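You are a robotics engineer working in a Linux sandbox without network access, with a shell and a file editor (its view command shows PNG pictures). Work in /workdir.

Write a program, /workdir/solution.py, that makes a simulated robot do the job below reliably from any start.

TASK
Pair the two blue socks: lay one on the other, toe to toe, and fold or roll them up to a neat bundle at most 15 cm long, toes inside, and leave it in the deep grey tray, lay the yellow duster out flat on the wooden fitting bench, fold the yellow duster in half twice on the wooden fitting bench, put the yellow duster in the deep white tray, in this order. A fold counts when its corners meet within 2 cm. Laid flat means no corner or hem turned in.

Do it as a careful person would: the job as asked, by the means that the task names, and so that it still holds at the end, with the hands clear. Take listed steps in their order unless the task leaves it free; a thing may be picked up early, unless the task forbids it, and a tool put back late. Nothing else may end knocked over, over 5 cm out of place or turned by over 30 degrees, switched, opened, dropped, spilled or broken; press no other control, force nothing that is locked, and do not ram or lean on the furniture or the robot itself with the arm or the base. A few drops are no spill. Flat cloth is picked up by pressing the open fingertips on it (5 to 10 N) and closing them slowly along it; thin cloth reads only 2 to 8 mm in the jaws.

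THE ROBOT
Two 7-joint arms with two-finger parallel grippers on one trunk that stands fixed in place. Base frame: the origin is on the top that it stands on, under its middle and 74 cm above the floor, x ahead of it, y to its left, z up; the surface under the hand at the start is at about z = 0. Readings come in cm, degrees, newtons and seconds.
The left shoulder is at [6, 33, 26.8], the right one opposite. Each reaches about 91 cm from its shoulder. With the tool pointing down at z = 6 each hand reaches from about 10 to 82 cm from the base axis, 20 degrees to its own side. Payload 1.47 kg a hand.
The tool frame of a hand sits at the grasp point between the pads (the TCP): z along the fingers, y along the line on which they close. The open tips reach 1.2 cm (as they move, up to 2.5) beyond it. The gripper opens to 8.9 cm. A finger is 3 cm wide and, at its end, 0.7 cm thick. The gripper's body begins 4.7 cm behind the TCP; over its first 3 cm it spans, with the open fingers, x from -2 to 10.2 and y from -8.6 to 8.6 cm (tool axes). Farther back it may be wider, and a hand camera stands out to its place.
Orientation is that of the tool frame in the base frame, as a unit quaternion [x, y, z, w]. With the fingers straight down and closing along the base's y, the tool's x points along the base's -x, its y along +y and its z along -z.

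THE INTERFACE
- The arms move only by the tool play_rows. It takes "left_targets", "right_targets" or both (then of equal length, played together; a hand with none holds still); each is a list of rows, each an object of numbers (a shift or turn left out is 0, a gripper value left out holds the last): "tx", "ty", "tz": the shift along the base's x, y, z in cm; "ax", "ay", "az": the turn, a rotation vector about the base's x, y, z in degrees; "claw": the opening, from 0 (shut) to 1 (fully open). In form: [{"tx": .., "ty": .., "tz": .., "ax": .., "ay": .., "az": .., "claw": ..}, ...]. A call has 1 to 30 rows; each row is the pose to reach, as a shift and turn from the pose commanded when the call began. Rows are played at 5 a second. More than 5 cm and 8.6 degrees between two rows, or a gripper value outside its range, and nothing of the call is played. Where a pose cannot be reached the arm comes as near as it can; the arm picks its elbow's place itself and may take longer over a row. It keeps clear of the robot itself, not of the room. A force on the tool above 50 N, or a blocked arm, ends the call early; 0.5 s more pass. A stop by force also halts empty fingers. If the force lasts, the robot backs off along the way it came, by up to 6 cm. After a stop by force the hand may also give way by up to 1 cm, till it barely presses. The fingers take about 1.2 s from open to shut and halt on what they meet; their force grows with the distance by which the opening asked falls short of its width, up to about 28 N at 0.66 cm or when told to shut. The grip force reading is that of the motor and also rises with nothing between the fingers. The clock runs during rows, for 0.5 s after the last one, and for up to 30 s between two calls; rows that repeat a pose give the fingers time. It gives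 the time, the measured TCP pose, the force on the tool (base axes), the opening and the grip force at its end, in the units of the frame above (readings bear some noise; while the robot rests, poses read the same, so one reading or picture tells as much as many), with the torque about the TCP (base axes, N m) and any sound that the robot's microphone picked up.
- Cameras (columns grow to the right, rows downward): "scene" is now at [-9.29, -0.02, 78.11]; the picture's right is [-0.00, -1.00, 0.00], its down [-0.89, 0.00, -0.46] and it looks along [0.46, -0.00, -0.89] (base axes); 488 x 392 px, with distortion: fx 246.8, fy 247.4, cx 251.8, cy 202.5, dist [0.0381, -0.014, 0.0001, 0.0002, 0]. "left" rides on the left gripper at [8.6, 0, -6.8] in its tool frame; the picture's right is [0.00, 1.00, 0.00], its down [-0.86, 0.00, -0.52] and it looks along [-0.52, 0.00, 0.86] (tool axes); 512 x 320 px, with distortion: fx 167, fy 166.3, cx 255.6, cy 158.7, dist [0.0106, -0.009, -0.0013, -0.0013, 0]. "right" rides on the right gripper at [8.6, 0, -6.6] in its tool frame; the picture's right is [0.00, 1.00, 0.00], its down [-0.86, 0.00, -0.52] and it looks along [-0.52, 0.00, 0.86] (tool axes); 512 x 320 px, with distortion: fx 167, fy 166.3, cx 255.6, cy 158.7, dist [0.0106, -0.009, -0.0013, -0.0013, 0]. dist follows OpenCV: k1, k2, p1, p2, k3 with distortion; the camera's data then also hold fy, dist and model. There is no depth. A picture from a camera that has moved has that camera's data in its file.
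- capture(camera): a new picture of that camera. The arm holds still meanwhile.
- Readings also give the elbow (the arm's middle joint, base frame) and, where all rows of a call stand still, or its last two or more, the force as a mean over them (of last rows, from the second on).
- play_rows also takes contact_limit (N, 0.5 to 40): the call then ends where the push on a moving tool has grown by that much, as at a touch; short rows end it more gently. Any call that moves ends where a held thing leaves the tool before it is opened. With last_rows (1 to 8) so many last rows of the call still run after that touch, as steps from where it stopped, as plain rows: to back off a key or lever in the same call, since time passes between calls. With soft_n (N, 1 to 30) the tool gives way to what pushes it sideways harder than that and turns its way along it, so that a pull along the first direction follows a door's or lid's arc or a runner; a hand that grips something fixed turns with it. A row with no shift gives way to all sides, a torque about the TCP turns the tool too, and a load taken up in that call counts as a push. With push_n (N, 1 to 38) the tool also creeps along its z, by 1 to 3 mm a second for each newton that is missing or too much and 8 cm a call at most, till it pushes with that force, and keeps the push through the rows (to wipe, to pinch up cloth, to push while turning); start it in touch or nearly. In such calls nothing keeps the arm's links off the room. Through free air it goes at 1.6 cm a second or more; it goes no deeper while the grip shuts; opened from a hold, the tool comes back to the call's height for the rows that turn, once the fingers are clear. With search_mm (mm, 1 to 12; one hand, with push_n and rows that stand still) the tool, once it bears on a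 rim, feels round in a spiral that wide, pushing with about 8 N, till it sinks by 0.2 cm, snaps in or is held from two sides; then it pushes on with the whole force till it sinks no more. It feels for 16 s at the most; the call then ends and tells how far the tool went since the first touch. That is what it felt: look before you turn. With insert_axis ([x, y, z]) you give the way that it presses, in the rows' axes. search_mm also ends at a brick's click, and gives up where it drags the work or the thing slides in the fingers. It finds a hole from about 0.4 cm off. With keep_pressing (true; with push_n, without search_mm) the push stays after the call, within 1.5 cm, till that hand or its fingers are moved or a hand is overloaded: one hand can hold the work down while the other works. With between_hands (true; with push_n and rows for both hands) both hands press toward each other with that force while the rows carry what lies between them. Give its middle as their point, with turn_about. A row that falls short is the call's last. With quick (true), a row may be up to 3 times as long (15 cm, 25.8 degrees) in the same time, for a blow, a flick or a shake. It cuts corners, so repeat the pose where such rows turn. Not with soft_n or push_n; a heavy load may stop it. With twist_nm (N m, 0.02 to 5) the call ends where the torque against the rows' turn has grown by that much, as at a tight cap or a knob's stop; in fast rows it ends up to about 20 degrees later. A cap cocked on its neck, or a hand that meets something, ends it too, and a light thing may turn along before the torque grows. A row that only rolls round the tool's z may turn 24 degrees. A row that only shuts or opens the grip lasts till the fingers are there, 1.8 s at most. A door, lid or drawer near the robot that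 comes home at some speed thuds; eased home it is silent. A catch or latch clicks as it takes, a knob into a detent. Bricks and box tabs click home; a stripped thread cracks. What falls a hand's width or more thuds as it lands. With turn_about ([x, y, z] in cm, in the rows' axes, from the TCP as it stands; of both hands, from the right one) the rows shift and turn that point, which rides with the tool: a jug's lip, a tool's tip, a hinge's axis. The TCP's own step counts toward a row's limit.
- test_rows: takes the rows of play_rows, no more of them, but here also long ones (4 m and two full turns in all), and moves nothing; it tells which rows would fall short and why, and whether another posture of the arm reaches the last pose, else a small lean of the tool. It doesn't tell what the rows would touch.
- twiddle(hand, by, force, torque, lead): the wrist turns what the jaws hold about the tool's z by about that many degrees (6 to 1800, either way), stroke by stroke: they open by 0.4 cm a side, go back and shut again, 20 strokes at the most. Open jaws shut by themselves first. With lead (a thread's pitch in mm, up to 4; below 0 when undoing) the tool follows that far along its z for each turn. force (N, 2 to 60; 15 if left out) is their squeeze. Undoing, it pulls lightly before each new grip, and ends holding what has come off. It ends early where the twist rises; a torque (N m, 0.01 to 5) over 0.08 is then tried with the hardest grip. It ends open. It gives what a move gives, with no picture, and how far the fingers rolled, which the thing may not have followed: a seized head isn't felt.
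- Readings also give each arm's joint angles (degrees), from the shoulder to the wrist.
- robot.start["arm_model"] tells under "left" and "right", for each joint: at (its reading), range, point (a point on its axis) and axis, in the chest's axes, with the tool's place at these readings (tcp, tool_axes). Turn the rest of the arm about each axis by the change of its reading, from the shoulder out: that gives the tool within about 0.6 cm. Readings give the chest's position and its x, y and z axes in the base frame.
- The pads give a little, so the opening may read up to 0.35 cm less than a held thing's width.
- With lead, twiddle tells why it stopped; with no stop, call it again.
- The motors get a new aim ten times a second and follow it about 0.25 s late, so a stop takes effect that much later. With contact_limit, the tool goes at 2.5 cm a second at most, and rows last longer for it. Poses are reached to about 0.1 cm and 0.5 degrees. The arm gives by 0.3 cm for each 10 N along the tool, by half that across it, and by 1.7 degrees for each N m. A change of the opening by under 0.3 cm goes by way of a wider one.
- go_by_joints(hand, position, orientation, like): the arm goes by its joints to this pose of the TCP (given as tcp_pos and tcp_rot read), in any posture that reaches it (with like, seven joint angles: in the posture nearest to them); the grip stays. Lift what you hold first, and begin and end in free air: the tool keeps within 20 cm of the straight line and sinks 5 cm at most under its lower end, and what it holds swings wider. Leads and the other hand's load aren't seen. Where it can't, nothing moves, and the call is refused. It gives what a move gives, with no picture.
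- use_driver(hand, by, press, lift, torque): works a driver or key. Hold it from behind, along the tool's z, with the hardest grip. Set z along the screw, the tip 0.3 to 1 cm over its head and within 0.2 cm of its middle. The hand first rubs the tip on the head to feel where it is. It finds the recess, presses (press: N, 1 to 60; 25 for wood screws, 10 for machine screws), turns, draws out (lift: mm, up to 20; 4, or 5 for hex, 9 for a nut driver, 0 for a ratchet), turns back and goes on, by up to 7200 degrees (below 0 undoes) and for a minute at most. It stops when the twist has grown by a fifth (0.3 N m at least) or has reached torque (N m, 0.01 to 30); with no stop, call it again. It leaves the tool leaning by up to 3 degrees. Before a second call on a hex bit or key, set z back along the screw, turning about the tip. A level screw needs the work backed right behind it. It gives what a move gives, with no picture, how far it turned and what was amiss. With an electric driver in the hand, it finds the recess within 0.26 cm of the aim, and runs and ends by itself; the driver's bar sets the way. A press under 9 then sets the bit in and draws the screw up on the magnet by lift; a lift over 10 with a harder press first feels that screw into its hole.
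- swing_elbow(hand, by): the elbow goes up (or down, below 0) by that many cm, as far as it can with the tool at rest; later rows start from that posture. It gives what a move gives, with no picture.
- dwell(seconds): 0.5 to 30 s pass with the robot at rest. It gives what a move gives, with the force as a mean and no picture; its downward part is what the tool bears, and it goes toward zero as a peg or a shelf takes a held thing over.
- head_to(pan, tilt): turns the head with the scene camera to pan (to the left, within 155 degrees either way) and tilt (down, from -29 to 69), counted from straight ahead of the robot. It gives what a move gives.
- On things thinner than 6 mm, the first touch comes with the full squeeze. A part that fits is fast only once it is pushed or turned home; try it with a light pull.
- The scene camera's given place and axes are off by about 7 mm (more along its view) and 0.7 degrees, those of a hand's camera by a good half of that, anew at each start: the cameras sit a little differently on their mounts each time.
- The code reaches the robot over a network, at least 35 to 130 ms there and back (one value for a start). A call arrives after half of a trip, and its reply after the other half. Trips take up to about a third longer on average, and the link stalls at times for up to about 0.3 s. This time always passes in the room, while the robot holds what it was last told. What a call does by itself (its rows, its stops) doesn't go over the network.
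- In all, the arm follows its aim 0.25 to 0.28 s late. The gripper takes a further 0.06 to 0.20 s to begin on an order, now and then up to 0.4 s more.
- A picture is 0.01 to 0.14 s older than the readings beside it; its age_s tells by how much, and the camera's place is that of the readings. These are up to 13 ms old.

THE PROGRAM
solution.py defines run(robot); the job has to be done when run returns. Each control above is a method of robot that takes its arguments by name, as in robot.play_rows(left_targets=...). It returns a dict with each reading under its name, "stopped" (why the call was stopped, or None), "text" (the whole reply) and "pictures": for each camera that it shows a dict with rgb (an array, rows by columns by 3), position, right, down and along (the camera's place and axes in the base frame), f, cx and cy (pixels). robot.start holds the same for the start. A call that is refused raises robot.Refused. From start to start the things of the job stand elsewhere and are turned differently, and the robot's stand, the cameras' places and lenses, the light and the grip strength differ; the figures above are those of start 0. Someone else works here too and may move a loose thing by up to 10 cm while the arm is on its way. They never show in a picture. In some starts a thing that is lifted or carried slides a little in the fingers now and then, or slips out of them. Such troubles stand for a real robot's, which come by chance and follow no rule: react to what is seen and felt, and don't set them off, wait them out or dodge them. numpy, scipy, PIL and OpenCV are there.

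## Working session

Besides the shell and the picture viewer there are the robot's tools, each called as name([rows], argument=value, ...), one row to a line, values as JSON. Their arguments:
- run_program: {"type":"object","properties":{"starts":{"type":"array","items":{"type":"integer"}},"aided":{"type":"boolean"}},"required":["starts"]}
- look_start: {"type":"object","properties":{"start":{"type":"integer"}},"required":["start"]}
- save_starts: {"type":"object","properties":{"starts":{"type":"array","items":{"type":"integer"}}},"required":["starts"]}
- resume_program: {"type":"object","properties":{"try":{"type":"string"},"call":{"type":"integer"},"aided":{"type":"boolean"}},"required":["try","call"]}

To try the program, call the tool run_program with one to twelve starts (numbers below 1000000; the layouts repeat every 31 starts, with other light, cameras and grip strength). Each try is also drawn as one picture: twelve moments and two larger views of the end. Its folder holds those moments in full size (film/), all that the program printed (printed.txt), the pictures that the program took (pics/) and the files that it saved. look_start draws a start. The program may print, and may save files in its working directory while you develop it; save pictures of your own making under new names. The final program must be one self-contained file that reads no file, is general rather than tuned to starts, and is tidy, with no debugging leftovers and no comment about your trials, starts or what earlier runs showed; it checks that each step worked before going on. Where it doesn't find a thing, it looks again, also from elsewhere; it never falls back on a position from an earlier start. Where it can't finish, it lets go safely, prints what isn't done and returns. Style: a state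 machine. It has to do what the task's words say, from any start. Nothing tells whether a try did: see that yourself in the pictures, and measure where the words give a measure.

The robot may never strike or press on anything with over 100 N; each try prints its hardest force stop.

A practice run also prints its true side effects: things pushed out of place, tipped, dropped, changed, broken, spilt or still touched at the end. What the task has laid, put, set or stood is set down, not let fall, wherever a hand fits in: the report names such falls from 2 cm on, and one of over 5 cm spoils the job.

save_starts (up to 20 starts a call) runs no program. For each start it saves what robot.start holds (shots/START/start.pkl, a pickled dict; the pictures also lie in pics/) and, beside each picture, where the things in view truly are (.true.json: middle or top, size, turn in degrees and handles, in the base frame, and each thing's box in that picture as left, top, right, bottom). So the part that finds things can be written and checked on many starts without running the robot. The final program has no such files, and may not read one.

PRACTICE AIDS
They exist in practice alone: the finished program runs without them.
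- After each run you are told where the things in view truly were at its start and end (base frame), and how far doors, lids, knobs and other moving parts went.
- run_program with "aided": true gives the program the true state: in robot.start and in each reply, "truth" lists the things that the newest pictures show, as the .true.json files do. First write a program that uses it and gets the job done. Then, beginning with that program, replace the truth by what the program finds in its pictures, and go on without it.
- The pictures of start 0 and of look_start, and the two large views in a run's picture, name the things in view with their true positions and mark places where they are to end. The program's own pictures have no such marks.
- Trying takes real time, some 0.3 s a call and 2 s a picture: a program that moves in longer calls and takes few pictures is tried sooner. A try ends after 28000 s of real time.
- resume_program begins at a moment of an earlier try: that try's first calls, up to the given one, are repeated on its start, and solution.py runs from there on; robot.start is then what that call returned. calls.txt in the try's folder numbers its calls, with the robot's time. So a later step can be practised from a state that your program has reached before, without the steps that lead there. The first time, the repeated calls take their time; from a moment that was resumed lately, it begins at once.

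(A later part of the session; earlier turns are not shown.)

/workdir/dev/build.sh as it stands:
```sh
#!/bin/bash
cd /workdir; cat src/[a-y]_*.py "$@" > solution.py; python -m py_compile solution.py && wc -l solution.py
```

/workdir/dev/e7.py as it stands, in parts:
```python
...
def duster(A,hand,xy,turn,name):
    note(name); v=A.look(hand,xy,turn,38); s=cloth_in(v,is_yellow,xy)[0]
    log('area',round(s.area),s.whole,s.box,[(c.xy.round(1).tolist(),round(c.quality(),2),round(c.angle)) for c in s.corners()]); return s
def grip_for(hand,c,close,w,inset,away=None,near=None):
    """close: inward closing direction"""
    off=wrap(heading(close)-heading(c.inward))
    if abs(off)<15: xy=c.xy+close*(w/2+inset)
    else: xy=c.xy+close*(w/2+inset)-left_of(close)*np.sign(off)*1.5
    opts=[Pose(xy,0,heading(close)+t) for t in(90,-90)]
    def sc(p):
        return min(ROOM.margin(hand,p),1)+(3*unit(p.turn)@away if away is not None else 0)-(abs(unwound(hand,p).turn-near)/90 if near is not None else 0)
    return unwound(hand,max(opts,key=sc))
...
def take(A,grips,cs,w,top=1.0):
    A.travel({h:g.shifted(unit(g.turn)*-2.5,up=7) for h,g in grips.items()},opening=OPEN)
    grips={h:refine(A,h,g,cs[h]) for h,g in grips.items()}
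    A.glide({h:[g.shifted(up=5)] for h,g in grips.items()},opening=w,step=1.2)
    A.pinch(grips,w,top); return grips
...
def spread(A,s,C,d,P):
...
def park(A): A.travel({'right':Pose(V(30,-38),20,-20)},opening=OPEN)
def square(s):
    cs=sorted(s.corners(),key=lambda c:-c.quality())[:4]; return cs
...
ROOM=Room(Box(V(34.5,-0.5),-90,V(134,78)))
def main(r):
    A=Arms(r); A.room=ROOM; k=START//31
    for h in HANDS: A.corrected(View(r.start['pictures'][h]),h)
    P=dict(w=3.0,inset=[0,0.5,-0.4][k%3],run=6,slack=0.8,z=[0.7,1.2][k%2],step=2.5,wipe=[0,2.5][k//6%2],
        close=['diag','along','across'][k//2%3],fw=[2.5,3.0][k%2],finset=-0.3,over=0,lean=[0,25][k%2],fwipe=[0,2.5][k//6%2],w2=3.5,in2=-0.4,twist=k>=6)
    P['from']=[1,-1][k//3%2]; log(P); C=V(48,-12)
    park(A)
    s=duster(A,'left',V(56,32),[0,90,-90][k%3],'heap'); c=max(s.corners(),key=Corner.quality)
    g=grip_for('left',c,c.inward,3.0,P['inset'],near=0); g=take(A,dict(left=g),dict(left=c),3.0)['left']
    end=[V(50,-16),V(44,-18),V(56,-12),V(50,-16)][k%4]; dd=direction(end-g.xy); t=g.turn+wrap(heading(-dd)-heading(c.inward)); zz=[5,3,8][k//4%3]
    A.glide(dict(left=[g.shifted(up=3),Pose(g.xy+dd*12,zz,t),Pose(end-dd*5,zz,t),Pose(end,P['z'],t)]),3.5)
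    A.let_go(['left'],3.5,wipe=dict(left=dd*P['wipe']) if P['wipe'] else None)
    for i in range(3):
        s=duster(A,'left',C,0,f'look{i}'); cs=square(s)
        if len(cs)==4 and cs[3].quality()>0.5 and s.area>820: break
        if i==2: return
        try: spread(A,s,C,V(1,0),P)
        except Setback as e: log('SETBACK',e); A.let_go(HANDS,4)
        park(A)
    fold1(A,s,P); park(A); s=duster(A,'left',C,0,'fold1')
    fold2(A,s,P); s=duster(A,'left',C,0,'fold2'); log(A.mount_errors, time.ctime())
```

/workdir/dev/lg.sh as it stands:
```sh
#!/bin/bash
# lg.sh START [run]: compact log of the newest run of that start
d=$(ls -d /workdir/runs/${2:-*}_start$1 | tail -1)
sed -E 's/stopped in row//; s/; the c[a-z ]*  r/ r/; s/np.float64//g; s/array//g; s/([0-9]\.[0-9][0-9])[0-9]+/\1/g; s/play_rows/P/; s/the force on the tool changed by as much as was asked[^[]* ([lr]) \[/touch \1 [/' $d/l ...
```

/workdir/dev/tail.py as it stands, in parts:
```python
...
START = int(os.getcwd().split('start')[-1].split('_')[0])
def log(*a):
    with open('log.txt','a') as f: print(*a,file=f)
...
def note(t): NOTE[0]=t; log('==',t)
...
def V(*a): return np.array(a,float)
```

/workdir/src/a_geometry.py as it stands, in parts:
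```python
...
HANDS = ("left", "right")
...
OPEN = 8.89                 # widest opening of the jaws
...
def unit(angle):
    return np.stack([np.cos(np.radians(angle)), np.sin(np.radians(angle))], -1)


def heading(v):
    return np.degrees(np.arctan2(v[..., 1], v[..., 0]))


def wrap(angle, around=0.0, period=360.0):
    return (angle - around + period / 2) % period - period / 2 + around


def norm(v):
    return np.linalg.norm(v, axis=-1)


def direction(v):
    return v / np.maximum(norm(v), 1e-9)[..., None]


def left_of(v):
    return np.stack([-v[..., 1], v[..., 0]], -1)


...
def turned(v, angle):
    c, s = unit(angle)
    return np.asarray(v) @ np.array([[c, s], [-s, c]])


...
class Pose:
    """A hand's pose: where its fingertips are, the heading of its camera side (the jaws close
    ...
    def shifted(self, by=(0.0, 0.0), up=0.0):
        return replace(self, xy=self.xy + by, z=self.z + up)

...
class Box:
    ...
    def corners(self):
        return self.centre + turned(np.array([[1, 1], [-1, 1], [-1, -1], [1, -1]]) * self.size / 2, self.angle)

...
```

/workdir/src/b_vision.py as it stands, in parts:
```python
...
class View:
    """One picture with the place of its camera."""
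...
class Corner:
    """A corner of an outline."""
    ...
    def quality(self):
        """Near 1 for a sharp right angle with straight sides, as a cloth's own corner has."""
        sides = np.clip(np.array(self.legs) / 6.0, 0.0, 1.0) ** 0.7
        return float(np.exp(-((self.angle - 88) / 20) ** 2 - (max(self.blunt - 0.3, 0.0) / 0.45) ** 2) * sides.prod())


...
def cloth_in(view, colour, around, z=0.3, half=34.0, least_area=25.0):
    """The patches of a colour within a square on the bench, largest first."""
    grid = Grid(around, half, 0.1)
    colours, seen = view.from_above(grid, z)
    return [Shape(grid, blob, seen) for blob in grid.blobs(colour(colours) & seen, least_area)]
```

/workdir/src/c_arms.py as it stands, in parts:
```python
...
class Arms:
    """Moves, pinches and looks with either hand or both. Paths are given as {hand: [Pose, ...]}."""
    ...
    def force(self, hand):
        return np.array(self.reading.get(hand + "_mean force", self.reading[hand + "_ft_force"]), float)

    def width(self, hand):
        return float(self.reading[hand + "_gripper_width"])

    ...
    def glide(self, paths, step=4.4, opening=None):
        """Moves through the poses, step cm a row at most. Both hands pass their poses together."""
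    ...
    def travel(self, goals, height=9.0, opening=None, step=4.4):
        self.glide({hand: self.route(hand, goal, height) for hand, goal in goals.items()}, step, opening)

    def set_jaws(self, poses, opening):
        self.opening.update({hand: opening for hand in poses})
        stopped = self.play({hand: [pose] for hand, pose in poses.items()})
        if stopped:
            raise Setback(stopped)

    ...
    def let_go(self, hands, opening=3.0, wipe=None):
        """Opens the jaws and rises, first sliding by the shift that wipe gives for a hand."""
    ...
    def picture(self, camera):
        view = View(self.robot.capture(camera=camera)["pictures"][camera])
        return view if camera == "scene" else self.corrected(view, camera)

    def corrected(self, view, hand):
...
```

View /workdir/view/a.png

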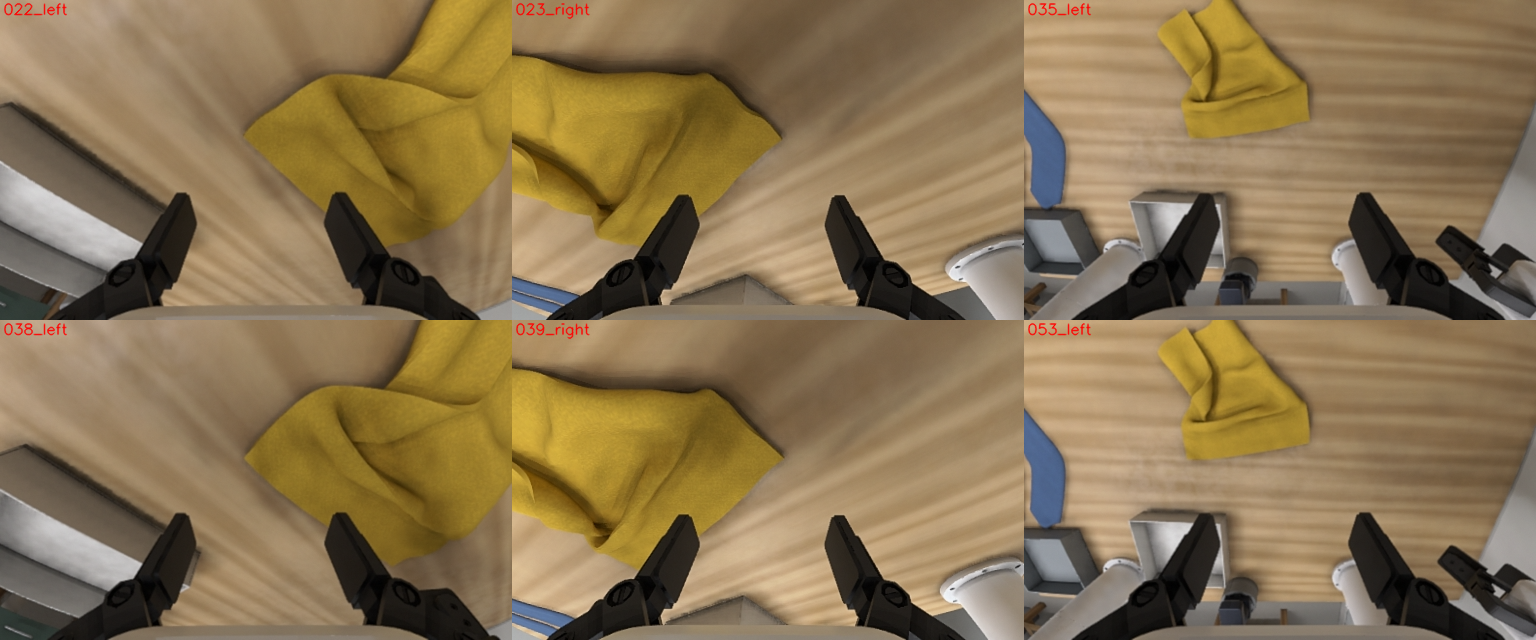

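```bash
cd /workdir; W=200 dev/lg.sh 224 | grep -v "capture\|     T" | sed -E 's/ E\[[^]]*\] J\[[^]]*\]//g' | head -60; W=200 dev/lg.sh 7 | grep -v "capture\|     T" | sed -E 's/ E\[[^]]*\] J\[[^]]*\]//g' | head -20
```

```text
start 224 Tue Dec 22 06:46:47 2026
{'w': 3.0, 'inset': 0.5, 'run': 6, 'slack': 0.8, 'z': 1.2, 'step': 2.5, 'wipe': 2.5, 'close': 'diag', 'fw': 3.0, 'finset': -0.3, 'over': 0, 'lean': 25, 'fwipe': 2.5, 'w2': 3.5, 'in2': -0.4, 'twist': T
[1] P 30 r10 t6.6   r [29.92,-38.01,21.15] F[-0.3,0.3,0.2] w8.9 g0.0
[2] P 1 r2 t7.4   r [29.93,-38.0,21.23] F[-0.1,-0.2,-0.2] w8.9 g0.0
== heap
[3] P 14 r5 t10.9   l [55.92,25.2,29.57] F[-1.0,-0.1,-0.4] w8.9 g0.0
area 248 True Box(centre=([55.82, 32.69]), angle=13.73, size=([22.48, 17.88])) [([50.2, 21.8], 0.82, 96), ([65.2, 25.5], 0.43, 75), ([66.3, 33.5], 0.06, 116), ([65.9, 38.4], 0.0, 0), ([60.4, 42.4], 0.
[5] P 18 r6 t15.4   l [48.0,23.97,8.21] F[-0.1,-0.4,-0.4] w8.9 g0.0
refine left [-0.2   0.16] 0.41
[7] P 3 r3 t17.2   l [50.18,24.07,7.55] F[0.7,0.6,-0.3] w3.05 g0.1
[8] P 2 r3 t18.2   l [50.3,23.96,3.75] F[-0.5,-1.1,-0.2] w3.08 g0.0
[9] P 4 r5 t19.7  4 (left hand): touch l [50.23,24.01,2.96] F[-0.6,0.3,1.1] w3.08 g0.0
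[10] P 1 r5 t21.1   l [50.29,24.13,2.88] F[-1.1,2.3,10.8] w0.62 g18.4
[11] P 14 r16 t24.6   l [49.94,-16.06,3.77] F[-1.1,1.1,0.8] w0.4 g28.1
[12] P 1 r5 t26.0   l [49.9,-16.04,3.72] F[-0.7,0.0,0.4] w3.51 g0.0
[13] P 3 r4 t27.2   l [49.97,-18.56,3.72] F[-1.1,0.2,0.4] w3.51 g0.0
[14] P 4 r4 t28.7   l [49.81,-18.46,11.59] F[0.1,0.4,-0.2] w3.51 g0.0
== look0
[15] P 10 r3 t31.4   l [40.97,-12.07,29.46] F[-0.1,-0.4,0.1] w8.88 g0.1
area 510 False Box(centre=([54.04, -4.54]), angle=100.60, size=([27.12, 24.92])) [([45.1, -19.9], 1.0, 88), ([64.2, 5.1], 0.0, 133), ([60.8, 11.1], 0.4, 86), ([39.4, 6.5], 0.99, 90)]
pair 0.66 [39.43  6.53] [ 45.1  -19.86]
[17] P 10 r3 t34.4   l [39.5,3.33,8.18] F[0.1,-0.4,-0.7] w8.88 g0.0 r [44.3,-16.65,8.38] F[-0.5,0.3,-0.1] w8.9 g0.1
refine left [-0.09 -0.07] 1.0
refine right [-0.09 -0.33] 1.0
[20] P 3 r2 t36.4   l [40.9,5.18,7.51] F[0.0,0.9,-0.6] w3.03 g0.0 r [46.09,-18.6,7.55] F[0.0,0.2,-0.7] w2.99 g0.1
[21] P 2 r2 t37.4   l [40.84,5.09,3.72] F[0.6,0.0,0.2] w3.03 g0.0 r [46.15,-18.65,3.74] F[-0.3,-0.4,0.5] w2.99 g0.1
[22] P 4 r4 t38.9  4 (left hand): touch l [40.91,5.12,2.92] F[0.3,0.2,1.1] w3.03 g0.5
[23] P 4 r4 t40.3  4 (right hand): touch r [46.14,-18.6,2.96] F[-0.2,0.8,2.3] w2.99 g0.3
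[24] P 1 r5 t41.6   l [41.15,5.03,2.79] F[1.8,-3.0,5.7] w0.35 g28.0 r [46.38,-18.34,2.8] F[0.3,3.0,7.8] w0.0 g22.9
SETBACK the right hand holds nothing
[25] P 1 r8 t44.0   l [40.99,5.27,2.68] F[0.0,0.3,6.0] w4.01 g0.0 r [46.29,-18.69,2.57] F[-0.1,-0.3,3.2] w4.08 g0.7
[26] P 4 r3 t45.5   l [40.81,5.46,10.58] F[-0.1,0.6,-0.5] w3.94 g0.0 r [46.06,-18.58,10.37] F[0.4,-0.2,0.6] w4.01 g0.1
[27] P 10 r3 t48.3   r [29.99,-38.0,20.98] F[0.4,-0.3,-0.3] w8.89 g0.1
== look1
[28] P 10 r3 t51.0   l [41.17,-12.07,29.41] F[0.1,0.1,0.3] w8.89 g0.1
area 514 False Box(centre=([53.95, -4.51]), angle=100.15, size=([27.12, 25.4 ])) [([45.5, -19.6], 0.9, 95), ([64.1, 5.2], 0.0, 142), ([60.7, 11.0], 0.53, 89), ([39.4, 6.6], 1.0, 88)]
pair 0.60 [39.36  6.64] [ 45.51 -19.63]
[30] P 10 r3 t53.9   l [39.62,3.43,8.26] F[-0.5,0.4,-0.3] w8.89 g0.1 r [44.48,-16.61,8.07] F[0.2,0.6,0.3] w8.89 g0.0
refine left [ 0.04 -0.16] 0.99
refine right [-0.07 -0.37] 0.95
[33] P 3 r2 t56.0   l [40.97,5.31,7.46] F[0.5,-0.2,0.0] w3.01 g0.1 r [46.49,-18.44,7.37] F[0.0,0.6,0.1] w3.01 g0.1
[34] P 2 r1 t57.0   l [41.07,5.25,3.72] F[0.4,-0.4,0.1] w3.01 g0.0 r [46.5,-18.4,3.66] F[0.8,-0.6,-0.1] w3.01 g0.1
[35] P 4 r4 t58.5  4 (left hand): touch l [41.09,5.27,2.89] F[-0.2,0.1,1.5] w3.01 g0.0
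[36] P 4 r4 t60.0  4 (right hand): touch r [46.46,-18.35,2.94] F[-0.4,1.1,2.6] w3.01 g0.0
[37] P 1 r5 t61.3   l [41.27,5.18,2.8] F[1.1,-3.1,5.0] w0.42 g15.0 r [46.74,-17.92,2.8] F[0.4,3.8,9.0] w0.01 g4.3
SETBACK the right hand holds nothing
[38] P 1 r21 t67.8   l [41.17,5.35,2.66] F[-1.1,-0.7,4.8] w4.05 g0.0 r [46.62,-18.32,2.57] F[-0.1,-0.4,6.9] w4.08 g0.3
[39] P 4 r4 t69.2   l [40.97,5.59,10.41] F[-0.1,-0.4,-0.2] w4.02 g0.0 r [46.47,-18.24,10.35] F[-0.3,0.4,0.0] w3.98 g0.1
[40] P 10 r3 t71.9   r [29.91,-38.03,21.04] F[0.3,0.0,-0.4] w8.85 g0.0
== look2
[41] P 10 r3 t74.5   l [41.15,-12.07,29.59] F[0.5,-0.2,0.0] w8.88 g0.1
area 512 False Box(centre=([53.88, -4.18]), angle=101.09, size=([27.09, 25.11])) [([45.6, -19.6], 0.95, 92), ([64.1, 5.2], 0.0, 136), ([60.8, 11.1], 0.45, 86), ([39.5, 6.9], 1.0, 88)]
end Tue Dec 22 06:49:36 2026
start 7 Tue Dec 22 06:46:47 2026
{'w': 3.0, 'inset': 0, 'run': 6, 'slack': 0.8, 'z': 0.7, 'step': 2.5, 'wipe': 0, 'close': 'diag', 'fw': 2.5, 'finset': -0.3, 'over': 0, 'lean': 0, 'fwipe': 0, 'w2': 3.5, 'in2': -0.4, 'twist': False, '
[1] P 30 r10 t6.6   r [29.93,-37.97,21.21] F[0.3,0.2,-0.6] w8.87 g0.0
[2] P 1 r2 t7.3   r [29.95,-37.93,21.23] F[0.4,0.5,0.1] w8.87 g0.0
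== heap
[3] P 26 r7 t13.1   l [49.12,32.03,29.55] F[-0.2,0.7,0.2] w8.9 g0.0
area 251 True Box(centre=([55.93, 32.69]), angle=13.75, size=([22.5 , 18.05])) [([50.3, 21.7], 0.87, 94), ([65.3, 25.3], 0.42, 74), ([66.5, 33.4], 0.07, 115), ([65.8, 38.7], 0.0, 12), ([60.5, 42.5], 0
[5] P 9 r4 t15.8   l [47.9,23.35,8.14] F[-0.2,-0.2,-0.1] w8.9 g0.0
refine left [-0.19  0.01] 0.67
[7] P 3 r2 t17.0   l [50.27,23.28,7.42] F[-0.6,0.8,-1.0] w3.03 g0.0
[8] P 2 r3 t17.9   l [50.26,23.19,3.7] F[-0.6,0.4,0.4] w3.03 g0.1
[9] P 4 r5 t19.4  4 (left hand): touch l [50.36,23.19,2.97] F[0.5,-0.4,1.8] w3.03 g0.2
[10] P 1 r5 t20.6   l [50.24,23.32,2.83] F[0.6,1.0,6.7] w0.42 g20.9
[11] P 14 r15 t24.1   l [49.78,-16.02,3.14] F[-0.1,-0.8,1.3] w0.36 g20.5
[12] P 1 r5 t25.5   l [49.78,-16.01,3.13] F[-0.1,-0.7,0.9] w3.47 g0.0
[13] P 4 r4 t26.8   l [49.72,-15.88,11.02] F[0.7,0.4,-1.4] w3.47 g0.1
== look0
[14] P 10 r3 t29.4   l [41.01,-11.96,29.5] F[-0.2,-0.7,0.3] w8.83 g0.2
area 492 False Box(centre=([54.01, -3.24]), angle=97.80, size=([27.3 , 23.77])) [([44.8, -18.1], 1.0, 88), ([64.3, 5.8], 0.01, 127), ([60.7, 11.9], 0.64, 87), ([47.8, 9.7], 0.02, 127), ([40.8, 8.5], 0
pair 0.58 [40.83  8.47] [ 44.76 -18.15]
```

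```bash
cd /workdir; python - <<'EOF'
s=open('dev/e7.py').read()
s=s[:s.index("def main(r):")]
s=s.replace("left_of(close)*np.sign(off)*1.5","left_of(close)*np.sign(off)*1.2")
open('dev/d1.py','w').write(s)
open('dev/e9.py','w').write('''
import itertools, json
def prelude(r,A,P,C):
    for h in HANDS: A.corrected(View(r.start['pictures'][h]),h)
    park(A)
    s=duster(A,'left',V(56,32),90,'heap'); c=max(s.corners(),key=Corner.quality)
    g=grip_for('left',c,c.inward,3.0,0.2,near=0); g=take(A,dict(left=g),dict(left=c),3.0)['left']
    end=V(50,-16); dd=direction(end-g.xy); t=g.turn+wrap(heading(-dd)-heading(c.inward)); zz=4
    A.glide(dict(left=[g.shifted(up=3),Pose(g.xy+dd*12,zz,t),Pose(end-dd*5,zz,t),Pose(end,1.0,t)]),3.5)
    A.let_go(['left'],3.5)
    for i in range(4):
        s=duster(A,'left',C+V(3,0),0,f'look{i}'); cs=square(s)
        if len(cs)==4 and cs[3].quality()>0.4 and s.area>800: return s
        if i==3: return s
        try: spread(A,s,C,V(1,0),P)
        except Setback as e: log('SETBACK',e); A.let_go(HANDS,4); P['w']+=0.7
        park(A)
def near_corner(A,h,xy):
    v=A.picture(h); sh=cloth_in(v,is_yellow,xy,half=14,least_area=5)
    cs=[k for s in sh for k in s.corners(155) if norm(k.xy-xy)<4.0]
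    return max(cs,key=lambda k:k.quality()+0.05/(1+norm(k.xy-xy))) if cs else None
def main(r):
    A=Arms(r); A.room=ROOM; k=START//31
    P=dict(w=[4.5,5.5][k%2],inset=[0.3,-0.5,0.8][k%3],run=6,slack=0.8,z=[0.7,1.2][k//2%2],step=2.5,wipe=[0,3][k//6%2]); log(P); C=V(46,-12)
    s=prelude(r,A,P,C); cs=square(s); sg=dict(left=1,right=-1)
    near=sorted(cs,key=lambda c:c.xy[0])[:2]; src=dict(zip(HANDS,sorted(near,key=lambda c:-c.xy[1])))
    combos=list(itertools.product([3,4,5,6],['diag','along'],[-1.2,-0.3,0.6])); rng=np.random.default_rng(k//3); order=rng.permutation(24)[k%3*8:k%3*8+8]
    for n,i in enumerate(sorted(order,key=lambda i:combos[i][0])):
        w,dr,inset=combos[i]; slow=k//3%2; note(f'test{n}')
        close={h:src[h].inward if dr=='diag' else turned(src[h].inward,45*sg[h]) for h in HANDS}
        def grips(): return {h:grip_for(h,src[h],close[h],w,inset,away=V(0.5,sg[h])) for h in HANDS}
        g=grips(); A.travel({h:g[h].shifted(unit(g[h].turn)*-2.5,up=7) for h in HANDS},opening=OPEN,height=6)
        src={h:near_corner(A,h,src[h].xy) or src[h] for h in HANDS}; g=grips(); q0={h:src[h].quality() for h in HANDS}
        tc=np.array([t for t in r.truth if 'duster' in t['name']][0]['own_corners'])[:,:2]; idx={h:int(norm(tc-src[h].xy).argmin()) for h in HANDS}
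        A.glide({h:[g[h].shifted(up=4),g[h].shifted(up=1.2)] for h in HANDS},2.0,w)
        p={h:replace(g[h],z=0.03) for h in HANDS}; A.glide({h:[p[h]] for h in HANDS},0.4); f0={h:A.force(h)[2] for h in HANDS}
        if slow:
            for o in np.arange(w-0.8,0.5,-0.8): A.set_jaws(p,o)
        A.set_jaws(p,0.0); w0={h:A.width(h) for h in HANDS}; f1={h:A.force(h)[2] for h in HANDS}
        up={h:g[h].shifted(V(2,0),up=5) for h in HANDS}
        for _ in range(3):
            try: A.glide({h:[up[h]] for h in HANDS},2.0); break
            except Setback as e: log('SB',e)
        w1={h:A.width(h) for h in HANDS}
        for h in HANDS: A.picture(h)
        for _ in range(3):
            try: A.glide({h:[g[h].shifted(-close[h]*(0.5 if w1[h]>0.15 else 0),up=0.8)] for h in HANDS},2.0); break
            except Setback as e: log('SB',e)
        A.let_go(HANDS,w+0.5)
        A.travel({h:g[h].shifted(unit(g[h].turn)*-2.5,up=7) for h in HANDS},opening=OPEN,height=6)
        for h in HANDS:
            c=near_corner(A,h,src[h].xy)
            log('RES',json.dumps(dict(k=k,n=n,h=h,idx=idx[h],w=w,dr=dr,inset=inset,slow=slow,q0=round(q0[h],2),f0=f0[h],f1=f1[h],w0=w0[h],w1=w1[h],q1=round(c.quality(),2) if c else -1,moved=round(float(norm(c.xy-src[h].xy)),1) if c else -1)))
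            if c: src[h]=c
''')
EOF
dev/build.sh dev/tail.py dev/d1.py dev/e9.py
```

```text
774 solution.py
```

run_program(starts=[7,38,69,100,131,162,193,224,255,286,317,348], aided=true)

```text
start 7: the program ran to its end; ended at 255 s after 187 calls; force stops 0; side effects: none; picture: runs/016_start7/film.png
truly, at the start (base frame, cm): blue sock middle [40.0, 58.6, 0.3], its own corners (two of the hem, then the upper outer ends) [[21.9, 63.0, 0.6], [39.4, 50.2, 0.2], [59.4, 60.1, 0.3], [55.7, 66.7, 0.6]], the middle of its top edge [37.2, 59.8, 0.2], 100% lying open; blue sock middle [40.0, 46.9, 0.3], its own corners (two of the hem, then the upper outer ends) [[21.9, 51.3, 0.6], [39.4, 38.5, 0.2], [59.4, 48.4, 0.3], [55.7, 55.0, 0.6]], the middle of its top edge [37.2, 48.1, 0.2], 100% lying open; yellow duster middle [56.2, 32.4, 1.9], its own corners [[65.4, 38.7, 1.5], [64.7, 28.0, 0.3], [45.4, 26.5, 0.5], [60.3, 42.5, 1.5]], 30% lying open; wooden fitting bench top [34.5, -0.5, 0.0], turned -90.0 degrees; deep white tray top [16.5, 13.0, 0.4], turned 88.0 degrees; deep grey tray middle [11.6, 51.8, 2.3], turned -89.0 degrees; deep white tray middle [16.5, 13.0, 2.3], turned 88.0 degrees
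truly, at the end (base frame, cm): blue sock middle [40.0, 58.6, 0.3], its own corners (two of the hem, then the upper outer ends) [[21.9, 63.0, 0.6], [39.4, 50.2, 0.2], [59.4, 60.1, 0.3], [55.7, 66.7, 0.6]], the middle of its top edge [37.2, 59.8, 0.2], 100% lying open; blue sock middle [40.0, 46.9, 0.3], its own corners (two of the hem, then the upper outer ends) [[21.9, 51.3, 0.6], [39.4, 38.5, 0.2], [59.4, 48.4, 0.3], [55.7, 55.0, 0.6]], the middle of its top edge [37.2, 48.1, 0.2], 100% lying open; yellow duster middle [39.8, -10.0, 0.8], its own corners [[39.4, 1.3, 0.3], [23.6, -19.0, 0.5], [50.8, -24.1, 0.4], [54.6, -2.4, 0.3]], 71% lying open; wooden fitting bench top [34.5, -0.5, 0.0], turned -90.0 degrees; deep white tray top [16.5, 13.0, 0.4], turned 88.0 degrees; deep white tray middle [16.5, 13.0, 2.3], turned 88.0 degrees

start 38: the program ran to its end; ended at 55 s after 30 calls; force stops 0; side effects: none; picture: runs/016_start38/film.png
truly, at the start (base frame, cm): blue sock middle [40.0, 58.7, 0.3], its own corners (two of the hem, then the upper outer ends) [[21.9, 63.0, 0.6], [39.3, 50.2, 0.2], [59.4, 60.1, 0.3], [55.6, 66.7, 0.6]], the middle of its top edge [37.2, 59.8, 0.2], 100% lying open; blue sock middle [40.0, 47.0, 0.3], its own corners (two of the hem, then the upper outer ends) [[21.9, 51.3, 0.6], [39.3, 38.5, 0.2], [59.4, 48.4, 0.3], [55.6, 55.0, 0.6]], the middle of its top edge [37.2, 48.1, 0.2], 100% lying open; yellow duster middle [56.2, 32.5, 1.9], its own corners [[65.4, 38.7, 1.5], [64.6, 28.0, 0.3], [45.4, 26.5, 0.5], [60.3, 42.5, 1.5]], 30% lying open; wooden fitting bench top [34.5, -0.5, 0.0], turned -90.0 degrees; deep white tray top [16.4, 13.0, 0.4], turned 88.0 degrees; deep grey tray middle [11.6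, 51.8, 2.3], turned -89.0 degrees
truly, at the end (base frame, cm): deep grey tray top [11.6, 51.8, 0.4], turned -89.0 degrees; blue sock middle [40.0, 58.7, 0.3], its own corners (two of the hem, then the upper outer ends) [[21.9, 63.0, 0.6], [39.3, 50.2, 0.2], [59.4, 60.1, 0.3], [55.6, 66.7, 0.6]], the middle of its top edge [37.2, 59.8, 0.2], 100% lying open; blue sock middle [40.0, 47.0, 0.3], its own corners (two of the hem, then the upper outer ends) [[21.9, 51.3, 0.6], [39.3, 38.5, 0.2], [59.4, 48.4, 0.3], [55.6, 55.0, 0.6]], the middle of its top edge [37.2, 48.1, 0.2], 100% lying open; yellow duster middle [25.9, -1.7, 2.7], its own corners [[35.3, -6.5, 0.4], [19.8, -4.0, 0.3], [16.6, 1.1, 2.9], [29.5, -6.5, 1.2]], 25% lying open; wooden fitting bench top [34.5, -0.5, 0.0], turned -90.0 degrees; deep white tray top [16.4, 13.0, 0.4], turned 88.0 degrees
EXC TypeError("'NoneType' object is not subscriptable")

start 69: the program ran to its end; ended at 109 s after 60 calls; force stops 1, the hardest at 51 N; side effects: none; picture: runs/016_start69/film.png
truly, at the start (base frame, cm): blue sock middle [40.0, 58.6, 0.3], its own corners (two of the hem, then the upper outer ends) [[21.9, 63.0, 0.6], [39.4, 50.2, 0.2], [59.4, 60.1, 0.3], [55.7, 66.7, 0.6]], the middle of its top edge [37.2, 59.8, 0.2], 100% lying open; blue sock middle [40.0, 46.9, 0.3], its own corners (two of the hem, then the upper outer ends) [[21.9, 51.3, 0.6], [39.4, 38.5, 0.2], [59.4, 48.4, 0.3], [55.7, 55.0, 0.6]], the middle of its top edge [37.2, 48.1, 0.2], 100% lying open; yellow duster middle [56.2, 32.4, 1.9], its own corners [[65.4, 38.7, 1.5], [64.7, 28.0, 0.3], [45.4, 26.5, 0.5], [60.3, 42.5, 1.5]], 30% lying open; wooden fitting bench top [34.5, -0.5, 0.0],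 turned -90.0 degrees; deep white tray top [16.5, 13.0, 0.4], turned 88.0 degrees; deep white tray middle [16.5, 13.0, 2.3], turned 88.0 degrees; deep grey tray middle [11.6, 51.8, 2.3], turned -89.0 degrees
truly, at the end (base frame, cm): blue sock middle [40.0, 58.6, 0.3], its own corners (two of the hem, then the upper outer ends) [[21.9, 63.0, 0.6], [39.4, 50.2, 0.2], [59.4, 60.1, 0.3], [55.7, 66.7, 0.6]], the middle of its top edge [37.2, 59.8, 0.2], 100% lying open; blue sock middle [40.0, 46.9, 0.3], its own corners (two of the hem, then the upper outer ends) [[21.9, 51.3, 0.6], [39.4, 38.5, 0.2], [59.4, 48.4, 0.3], [55.7, 55.0, 0.6]], the middle of its top edge [37.2, 48.1, 0.2], 100% lying open; yellow duster middle [54.8, -18.2, 1.7], its own corners [[52.3, -13.4, 0.3], [53.8, -11.1, 1.4], [42.6, -25.6, 0.3], [45.2, -15.0, 0.3]], 33% lying open; wooden fitting bench top [34.5, -0.5, 0.0], turned -90.0 degrees; deep white tray top [16.5, 13.0, 0.4], turned 88.0 degrees
EXC Setback('the left hand fell short')

start 100: the program ran to its end; ended at 325 s after 229 calls; force stops 0; side effects: none; picture: runs/016_start100/film.png
truly, at the start (base frame, cm): blue sock middle [40.0, 58.6, 0.3], its own corners (two of the hem, then the upper outer ends) [[21.9, 63.0, 0.6], [39.4, 50.2, 0.2], [59.4, 60.1, 0.3], [55.7, 66.7, 0.6]], the middle of its top edge [37.2, 59.8, 0.2], 100% lying open; blue sock middle [40.0, 46.9, 0.3], its own corners (two of the hem, then the upper outer ends) [[21.9, 51.3, 0.6], [39.4, 38.5, 0.2], [59.4, 48.4, 0.3], [55.7, 55.0, 0.6]], the middle of its top edge [37.2, 48.1, 0.2], 100% lying open; yellow duster middle [56.2, 32.4, 1.9], its own corners [[65.4, 38.7, 1.5], [64.7, 28.0, 0.3], [45.4, 26.5,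 0.5], [60.3, 42.5, 1.5]], 30% lying open; wooden fitting bench top [34.5, -0.5, 0.0], turned -90.0 degrees; deep white tray top [16.5, 13.0, 0.4], turned 88.0 degrees; deep grey tray middle [11.6, 51.8, 2.3], turned -89.0 degrees
truly, at the end (base frame, cm): blue sock middle [40.0, 58.6, 0.3], its own corners (two of the hem, then the upper outer ends) [[21.9, 63.0, 0.6], [39.4, 50.2, 0.2], [59.4, 60.1, 0.3], [55.7, 66.7, 0.6]], the middle of its top edge [37.2, 59.8, 0.2], 100% lying open; blue sock middle [40.0, 46.9, 0.3], its own corners (two of the hem, then the upper outer ends) [[21.9, 51.3, 0.6], [39.4, 38.5, 0.2], [59.4, 48.4, 0.3], [55.7, 55.0, 0.6]], the middle of its top edge [37.2, 48.1, 0.2], 100% lying open; yellow duster middle [52.2, -11.8, 1.0], its own corners [[58.4, -15.4, 1.8], [42.8, -22.1, 0.3], [49.3, 4.3, 0.3], [62.5, 0.8, 1.3]], 58% lying open; wooden fitting bench top [34.5, -0.5, 0.0], turned -90.0 degrees; deep white tray top [16.5, 13.0, 0.4], turned 88.0 degrees; deep white tray middle [16.5, 13.0, 2.3], turned 88.0 degrees

start 131: the program ran to its end; ended at 117 s after 61 calls; force stops 1, the hardest at 57 N; side effects: none; picture: runs/016_start131/film.png
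truly, at the start (base frame, cm): blue sock middle [40.0, 58.6, 0.3], its own corners (two of the hem, then the upper outer ends) [[21.9, 63.0, 0.6], [39.4, 50.2, 0.2], [59.4, 60.1, 0.3], [55.7, 66.7, 0.6]], the middle of its top edge [37.2, 59.8, 0.2], 100% lying open; blue sock middle [40.0, 46.9, 0.3], its own corners (two of the hem, then the upper outer ends) [[21.9, 51.3, 0.6], [39.4, 38.5, 0.2], [59.4, 48.4, 0.3], [55.7, 55.0, 0.6]], the middle of its top edge [37.2, 48.1, 0.2], 100% lying open; yellow duster middle [56.2, 32.4, 1.9], its own corners [[65.4, 38.7, 1.5], [64.7, 28.0, 0.3], [45.4, 26.5, 0.5], [60.3, 42.5, 1.5]], 30% lying open; wooden fitting bench top [34.5, -0.5, 0.0], turned -90.0 degrees; deep white tray top [16.5, 13.0, 0.4], turned 88.0 degrees; deep grey tray middle [11.6, 51.8, 2.3], turned -89.0 degrees; deep white tray middle [16.5, 13.0, 2.3], turned 88.0 degrees
truly, at the end (base frame, cm): deep grey tray top [11.6, 51.8, 0.4], turned -89.0 degrees; blue sock middle [40.0, 58.6, 0.3], its own corners (two of the hem, then the upper outer ends) [[21.9, 63.0, 0.6], [39.4, 50.2, 0.2], [59.4, 60.1, 0.3], [55.7, 66.7, 0.6]], the middle of its top edge [37.2, 59.8, 0.2], 100% lying open; blue sock middle [40.0, 46.9, 0.3], its own corners (two of the hem, then the upper outer ends) [[21.9, 51.3, 0.6], [39.4, 38.5, 0.2], [59.4, 48.4, 0.3], [55.7, 55.0, 0.6]], the middle of its top edge [37.2, 48.1, 0.2], 100% lying open; yellow duster middle [56.9, -9.3, 1.0], its own corners [[69.6, -5.1, 0.3], [43.7, -13.4, 0.3], [60.4, -27.7, 1.4], [48.9, -4.3, 2.2]], 48% lying open; wooden fitting bench top [34.5, -0.5, 0.0], turned -90.0 degrees; deep white tray top [16.5, 13.0, 0.4], turned 88.0 degrees; deep white tray middle [16.5, 13.0, 2.3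], turned 88.0 degrees
EXC Setback('the right hand fell short')

start 162: the program ran to its end; ended at 319 s after 227 calls; force stops 1, the hardest at 52 N; side effects: none; picture: runs/016_start162/film.png
truly, at the start (base frame, cm): blue sock middle [40.0, 58.6, 0.3], its own corners (two of the hem, then the upper outer ends) [[21.9, 63.0, 0.6], [39.4, 50.2, 0.2], [59.4, 60.1, 0.3], [55.7, 66.7, 0.6]], the middle of its top edge [37.2, 59.8, 0.2], 100% lying open; blue sock middle [40.0, 46.9, 0.3], its own corners (two of the hem, then the upper outer ends) [[21.9, 51.3, 0.6], [39.4, 38.5, 0.2], [59.4, 48.4, 0.3], [55.7, 55.0, 0.6]], the middle of its top edge [37.2, 48.1, 0.2], 100% lying open; yellow duster middle [56.2, 32.4, 1.9], its own corners [[65.4, 38.7, 1.5], [64.7, 28.0, 0.3], [45.4, 26.5, 0.5], [60.3, 42.5, 1.5]], 30% lying open; wooden fitting bench top [34.5, -0.5, 0.0], turned -90.0 degrees; deep white tray top [16.5, 13.0, 0.4], turned 88.0 degrees; deep white tray middle [16.5, 13.0, 2.3], turned 88.0 degrees; deep grey tray middle [11.6, 51.8, 2.3], turned -89.0 degrees
truly, at the end (base frame, cm): blue sock middle [40.0, 58.6, 0.3], its own corners (two of the hem, then the upper outer ends) [[21.9, 63.0, 0.6], [39.4, 50.2, 0.2], [59.4, 60.1, 0.3], [55.7, 66.7, 0.6]], the middle of its top edge [37.2, 59.8, 0.2], 100% lying open; blue sock middle [40.0, 46.9, 0.3], its own corners (two of the hem, then the upper outer ends) [[21.9, 51.3, 0.6], [39.4, 38.5, 0.2], [59.4, 48.4, 0.3], [55.7, 55.0, 0.6]], the middle of its top edge [37.2, 48.1, 0.2], 100% lying open; yellow duster middle [37.2, -16.0, 1.1], its own corners [[40.7, -7.9, 0.3], [51.5, -20.5, 0.3], [26.9, -29.3, 0.3], [24.8, -2.6, 0.8]], 63% lying open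; wooden fitting bench top [34.5, -0.5, 0.0], turned -90.0 degrees; deep white tray top [16.5, 13.0, 0.4], turned 88.0 degrees; deep white tray middle [16.5, 13.0, 2.3], turned 88.0 degrees

start 193: the program ran to its end; ended at 116 s after 66 calls; force stops 0; side effects: none; picture: runs/016_start193/film.png
truly, at the start (base frame, cm): blue sock middle [40.0, 58.6, 0.3], its own corners (two of the hem, then the upper outer ends) [[21.9, 63.0, 0.6], [39.4, 50.2, 0.2], [59.4, 60.1, 0.3], [55.7, 66.7, 0.6]], the middle of its top edge [37.2, 59.8, 0.2], 100% lying open; blue sock middle [40.0, 46.9, 0.3], its own corners (two of the hem, then the upper outer ends) [[21.9, 51.3, 0.6], [39.4, 38.5, 0.2], [59.4, 48.4, 0.3], [55.7, 55.0, 0.6]], the middle of its top edge [37.2, 48.1, 0.2], 100% lying open; yellow duster middle [56.2, 32.4, 1.9], its own corners [[65.4, 38.7, 1.5], [64.7, 28.0, 0.3], [45.4, 26.5, 0.5], [60.3, 42.5, 1.5]], 30% lying open; wooden fitting bench top [34.5, -0.5, 0.0], turned -90.0 degrees; deep white tray top [16.5, 13.0, 0.4], turned 88.0 degrees; deep white tray middle [16.5, 13.0, 2.3], turned 88.0 degrees; deep grey tray middle [11.6, 51.8, 2.3], turned -89.0 degrees
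truly, at the end (base frame, cm): deep grey tray top [11.6, 51.8, 0.4], turned -89.0 degrees; blue sock middle [40.0, 58.6, 0.3], its own corners (two of the hem, then the upper outer ends) [[21.9, 63.0, 0.6], [39.4, 50.2, 0.2], [59.4, 60.1, 0.3], [55.7, 66.7, 0.6]], the middle of its top edge [37.2, 59.8, 0.2], 100% lying open; blue sock middle [40.0, 46.9, 0.3], its own corners (two of the hem, then the upper outer ends) [[21.9, 51.3, 0.6], [39.4, 38.5, 0.2], [59.4, 48.4, 0.3], [55.7, 55.0, 0.6]], the middle of its top edge [37.2, 48.1, 0.2], 100% lying open; yellow duster middle [34.6, -20.3, 2.1], its own corners [[25.5, -30.3, 0.3], [25.9, -20.8, 0.7], [41.1, -11.7, 0.3], [30.5, -11.4, 0.6]], 27% lying open; wooden fitting bench top [34.5, -0.5, 0.0], turned -90.0 degrees; deep white tray top [16.5, 13.0, 0.4], turned 88.0 degrees; deep white tray middle [16.5, 13.0, 2.3], turned 88.0 degrees
EXC Setback('the left hand fell short')

start 224: the program ran to its end; ended at 237 s after 187 calls; force stops 0; side effects: none; picture: runs/016_start224/film.png
truly, at the start (base frame, cm): blue sock middle [40.0, 58.7, 0.3], its own corners (two of the hem, then the upper outer ends) [[21.9, 63.0, 0.6], [39.3, 50.2, 0.2], [59.4, 60.1, 0.3], [55.6, 66.7, 0.6]], the middle of its top edge [37.2, 59.8, 0.2], 100% lying open; blue sock middle [40.0, 47.0, 0.3], its own corners (two of the hem, then the upper outer ends) [[21.9, 51.3, 0.6], [39.3, 38.5, 0.2], [59.4, 48.4, 0.3], [55.6, 55.0, 0.6]], the middle of its top edge [37.2, 48.1, 0.2], 100% lying open; yellow duster middle [56.2, 32.5, 1.9], its own corners [[65.4, 38.7, 1.5], [64.6, 28.0, 0.3], [45.4, 26.5, 0.5], [60.3, 42.5, 1.5]], 30% lying open; wooden fitting bench top [34.5, -0.5, 0.0],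 turned -90.0 degrees; deep white tray top [16.4, 13.0, 0.4], turned 88.0 degrees; deep grey tray middle [11.6, 51.8, 2.3], turned -89.0 degrees; deep white tray middle [16.4, 13.0, 2.3], turned 88.0 degrees
truly, at the end (base frame, cm): blue sock middle [40.0, 58.7, 0.3], its own corners (two of the hem, then the upper outer ends) [[21.9, 63.0, 0.6], [39.3, 50.2, 0.2], [59.4, 60.1, 0.3], [55.6, 66.7, 0.6]], the middle of its top edge [37.2, 59.8, 0.2], 100% lying open; blue sock middle [40.0, 47.0, 0.3], its own corners (two of the hem, then the upper outer ends) [[21.9, 51.3, 0.6], [39.3, 38.5, 0.2], [59.4, 48.4, 0.3], [55.6, 55.0, 0.6]], the middle of its top edge [37.2, 48.1, 0.2], 100% lying open; yellow duster middle [42.1, -10.7, 0.6], its own corners [[55.4, 1.4, 0.3], [54.7, -25.9, 0.3], [42.4, -16.1, 0.3], [29.2, 3.9, 0.3]], 78% lying open; wooden fitting bench top [34.5, -0.5, 0.0], turned -90.0 degrees; deep white tray top [16.4, 13.0, 0.4], turned 88.0 degrees; deep white tray middle [16.4, 13.0, 2.3], turned 88.0 degrees

start 255: the program ran to its end; ended at 79 s after 47 calls; force stops 0; side effects: none; picture: runs/016_start255/film.png
truly, at the start (base frame, cm): blue sock middle [40.0, 58.6, 0.3], its own corners (two of the hem, then the upper outer ends) [[21.9, 63.0, 0.6], [39.4, 50.2, 0.2], [59.4, 60.1, 0.3], [55.7, 66.7, 0.6]], the middle of its top edge [37.2, 59.8, 0.2], 100% lying open; blue sock middle [40.0, 46.9, 0.3], its own corners (two of the hem, then the upper outer ends) [[21.9, 51.3, 0.6], [39.4, 38.5, 0.2], [59.4, 48.4, 0.3], [55.7, 55.0, 0.6]], the middle of its top edge [37.2, 48.1, 0.2], 100% lying open; yellow duster middle [56.2, 32.4, 1.9], its own corners [[65.4, 38.7, 1.5], [64.7, 28.0, 0.3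], [45.4, 26.5, 0.5], [60.3, 42.5, 1.5]], 30% lying open; wooden fitting bench top [34.5, -0.5, 0.0], turned -90.0 degrees; deep white tray top [16.5, 13.0, 0.4], turned 88.0 degrees; deep grey tray middle [11.6, 51.8, 2.3], turned -89.0 degrees; deep white tray middle [16.5, 13.0, 2.3], turned 88.0 degrees
truly, at the end (base frame, cm): deep grey tray top [11.6, 51.8, 0.4], turned -89.0 degrees; blue sock middle [40.0, 58.6, 0.3], its own corners (two of the hem, then the upper outer ends) [[21.9, 63.0, 0.6], [39.4, 50.2, 0.2], [59.4, 60.1, 0.3], [55.7, 66.7, 0.6]], the middle of its top edge [37.2, 59.8, 0.2], 100% lying open; blue sock middle [40.0, 46.9, 0.3], its own corners (two of the hem, then the upper outer ends) [[21.9, 51.3, 0.6], [39.4, 38.5, 0.2], [59.4, 48.4, 0.3], [55.7, 55.0, 0.6]], the middle of its top edge [37.2, 48.1, 0.2], 100% lying open; yellow duster middle [51.0, -10.5, 0.9], its own corners [[48.0, -3.1, 0.4], [37.0, -22.6, 0.3], [56.4, -22.4, 0.6], [63.0, -0.5, 4.3]], 60% lying open; wooden fitting bench top [34.5, -0.5, 0.0], turned -90.0 degrees; deep white tray top [16.5, 13.0, 0.4], turned 88.0 degrees
EXC TypeError("'NoneType' object is not subscriptable")

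start 286: the program ran to its end; ended at 52 s after 28 calls; force stops 0; side effects: none; picture: runs/016_start286/film.png
truly, at the start (base frame, cm): blue sock middle [40.0, 58.7, 0.3], its own corners (two of the hem, then the upper outer ends) [[21.9, 63.0, 0.6], [39.3, 50.2, 0.2], [59.4, 60.1, 0.3], [55.6, 66.7, 0.6]], the middle of its top edge [37.2, 59.8, 0.2], 100% lying open; blue sock middle [40.0, 47.0, 0.3], its own corners (two of the hem, then the upper outer ends) [[21.9, 51.3, 0.6], [39.3, 38.5, 0.2], [59.4, 48.4, 0.3], [55.6, 55.0, 0.6]], the middle of its top edge [37.2, 48.1, 0.2], 100% lying open; yellow duster middle [56.2, 32.5, 1.9], its own corners [[65.4, 38.7, 1.5], [64.6, 28.0, 0.3], [45.4, 26.5, 0.5], [60.3, 42.5, 1.5]], 30% lying open; wooden fitting bench top [34.5, -0.5, 0.0], turned -90.0 degrees; deep white tray top [16.4, 13.0, 0.4], turned 88.0 degrees; deep white tray middle [16.4, 13.0, 2.3], turned 88.0 degrees; deep grey tray middle [11.6, 51.8, 2.3], turned -89.0 degrees
truly, at the end (base frame, cm): deep grey tray top [11.6, 51.8, 0.4], turned -89.0 degrees; blue sock middle [40.0, 58.7, 0.3], its own corners (two of the hem, then the upper outer ends) [[21.9, 63.0, 0.6], [39.3, 50.2, 0.2], [59.4, 60.1, 0.3], [55.6, 66.7, 0.6]], the middle of its top edge [37.2, 59.8, 0.2], 100% lying open; blue sock middle [40.0, 47.0, 0.3], its own corners (two of the hem, then the upper outer ends) [[21.9, 51.3, 0.6], [39.3, 38.5, 0.2], [59.4, 48.4, 0.3], [55.6, 55.0, 0.6]], the middle of its top edge [37.2, 48.1, 0.2], 100% lying open; yellow duster middle [25.6, -24.3, 2.0], its own corners [[23.0, -32.9, 0.3], [22.3, -22.0, 0.3], [24.6, -16.3, 0.3], [21.7, -17.5, 0.3]], 27% lying open; wooden fitting bench top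 [34.5, -0.5, 0.0], turned -90.0 degrees; deep white tray top [16.4, 13.0, 0.4], turned 88.0 degrees
EXC TypeError("'NoneType' object is not subscriptable")

start 317: the program ran to its end; ended at 96 s after 53 calls; force stops 1, the hardest at 64 N; side effects: none; picture: runs/016_start317/film.png
truly, at the start (base frame, cm): blue sock middle [40.0, 58.6, 0.3], its own corners (two of the hem, then the upper outer ends) [[21.9, 63.0, 0.6], [39.4, 50.2, 0.2], [59.4, 60.1, 0.3], [55.7, 66.7, 0.6]], the middle of its top edge [37.2, 59.8, 0.2], 100% lying open; blue sock middle [40.0, 46.9, 0.3], its own corners (two of the hem, then the upper outer ends) [[21.9, 51.3, 0.6], [39.4, 38.5, 0.2], [59.4, 48.4, 0.3], [55.7, 55.0, 0.6]], the middle of its top edge [37.2, 48.1, 0.2], 100% lying open; yellow duster middle [56.2, 32.4, 1.9], its own corners [[65.4, 38.7, 1.5], [64.7, 28.0, 0.3], [45.4, 26.5, 0.5], [60.3, 42.5, 1.5]], 30% lying open; wooden fitting bench top [34.5, -0.5, 0.0], turned -90.0 degrees; deep white tray top [16.5, 13.0, 0.4], turned 88.0 degrees; deep grey tray middle [11.6, 51.8, 2.3], turned -89.0 degrees; deep white tray middle [16.5, 13.0, 2.3], turned 88.0 degrees
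truly, at the end (base frame, cm): deep grey tray top [11.6, 51.8, 0.4], turned -89.0 degrees; blue sock middle [40.0, 58.6, 0.3], its own corners (two of the hem, then the upper outer ends) [[21.9, 63.0, 0.6], [39.4, 50.2, 0.2], [59.4, 60.1, 0.3], [55.7, 66.7, 0.6]], the middle of its top edge [37.2, 59.8, 0.2], 100% lying open; blue sock middle [40.0, 46.9, 0.3], its own corners (two of the hem, then the upper outer ends) [[21.9, 51.3, 0.6], [39.4, 38.5, 0.2], [59.4, 48.4, 0.3], [55.7, 55.0, 0.6]], the middle of its top edge [37.2, 48.1, 0.2], 100% lying open; yellow duster middle [29.2, -8.3, 1.7], its own corners [[19.8, -2.1, 0.3], [22.7, -17.0, 3.4], [18.5, -12.7, 0.8], [26.6, 1.1, 0.3]], 33% lying open; wooden fitting bench top [34.5, -0.5, 0.0], turned -90.0 degrees; deep white tray top [13.3, 11.6, 0.4], turned 101.0 degrees; deep white tray middle [13.3, 11.6, 2.3], turned 101.0 degrees
EXC Setback('the left hand fell short')

start 348: the program ran to its end; ended at 222 s after 150 calls; force stops 1, the hardest at 56 N; side effects: duster is still touched; picture: runs/016_start348/film.png
truly, at the start (base frame, cm): blue sock middle [40.0, 58.6, 0.3], its own corners (two of the hem, then the upper outer ends) [[21.9, 63.0, 0.6], [39.4, 50.2, 0.2], [59.4, 60.1, 0.3], [55.7, 66.7, 0.6]], the middle of its top edge [37.2, 59.8, 0.2], 100% lying open; blue sock middle [40.0, 46.9, 0.3], its own corners (two of the hem, then the upper outer ends) [[21.9, 51.3, 0.6], [39.4, 38.5, 0.2], [59.4, 48.4, 0.3], [55.7, 55.0, 0.6]], the middle of its top edge [37.2, 48.1, 0.2], 100% lying open; yellow duster middle [56.2, 32.4, 1.9], its own corners [[65.4, 38.7, 1.5], [64.7, 28.0, 0.3], [45.4, 26.5, 0.5], [60.3, 42.5, 1.5]], 30% lying open; wooden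 fitting bench top [34.5, -0.5, 0.0], turned -90.0 degrees; deep white tray top [16.5, 13.0, 0.4], turned 88.0 degrees; deep grey tray middle [11.6, 51.8, 2.3], turned -89.0 degrees; deep white tray middle [16.5, 13.0, 2.3], turned 88.0 degrees
truly, at the end (base frame, cm): blue sock middle [40.0, 58.6, 0.3], its own corners (two of the hem, then the upper outer ends) [[21.9, 63.0, 0.6], [39.4, 50.2, 0.2], [59.4, 60.1, 0.3], [55.7, 66.7, 0.6]], the middle of its top edge [37.2, 59.8, 0.2], 100% lying open; blue sock middle [40.0, 46.9, 0.3], its own corners (two of the hem, then the upper outer ends) [[21.9, 51.3, 0.5], [39.4, 38.5, 0.2], [59.4, 48.4, 0.3], [55.7, 55.0, 0.6]], the middle of its top edge [37.2, 48.1, 0.2], 100% lying open; yellow duster middle [24.7, -17.7, 1.3], its own corners [[12.3, -23.6, 0.3], [31.6, -23.5, 0.3], [23.1, -26.3, 0.3], [23.0, -8.0, 0.2]], 34% lying open; wooden fitting bench top [34.5, -0.5, 0.0], turned -90.0 degrees; deep white tray top [16.5, 13.0, 0.4], turned 88.0 degrees; deep white tray middle [16.5, 13.0, 2.3], turned 88.0 degrees
EXC Setback('stopped in row 1 (left hand): the force on the tool passed its limit at 56 N (the readings
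```

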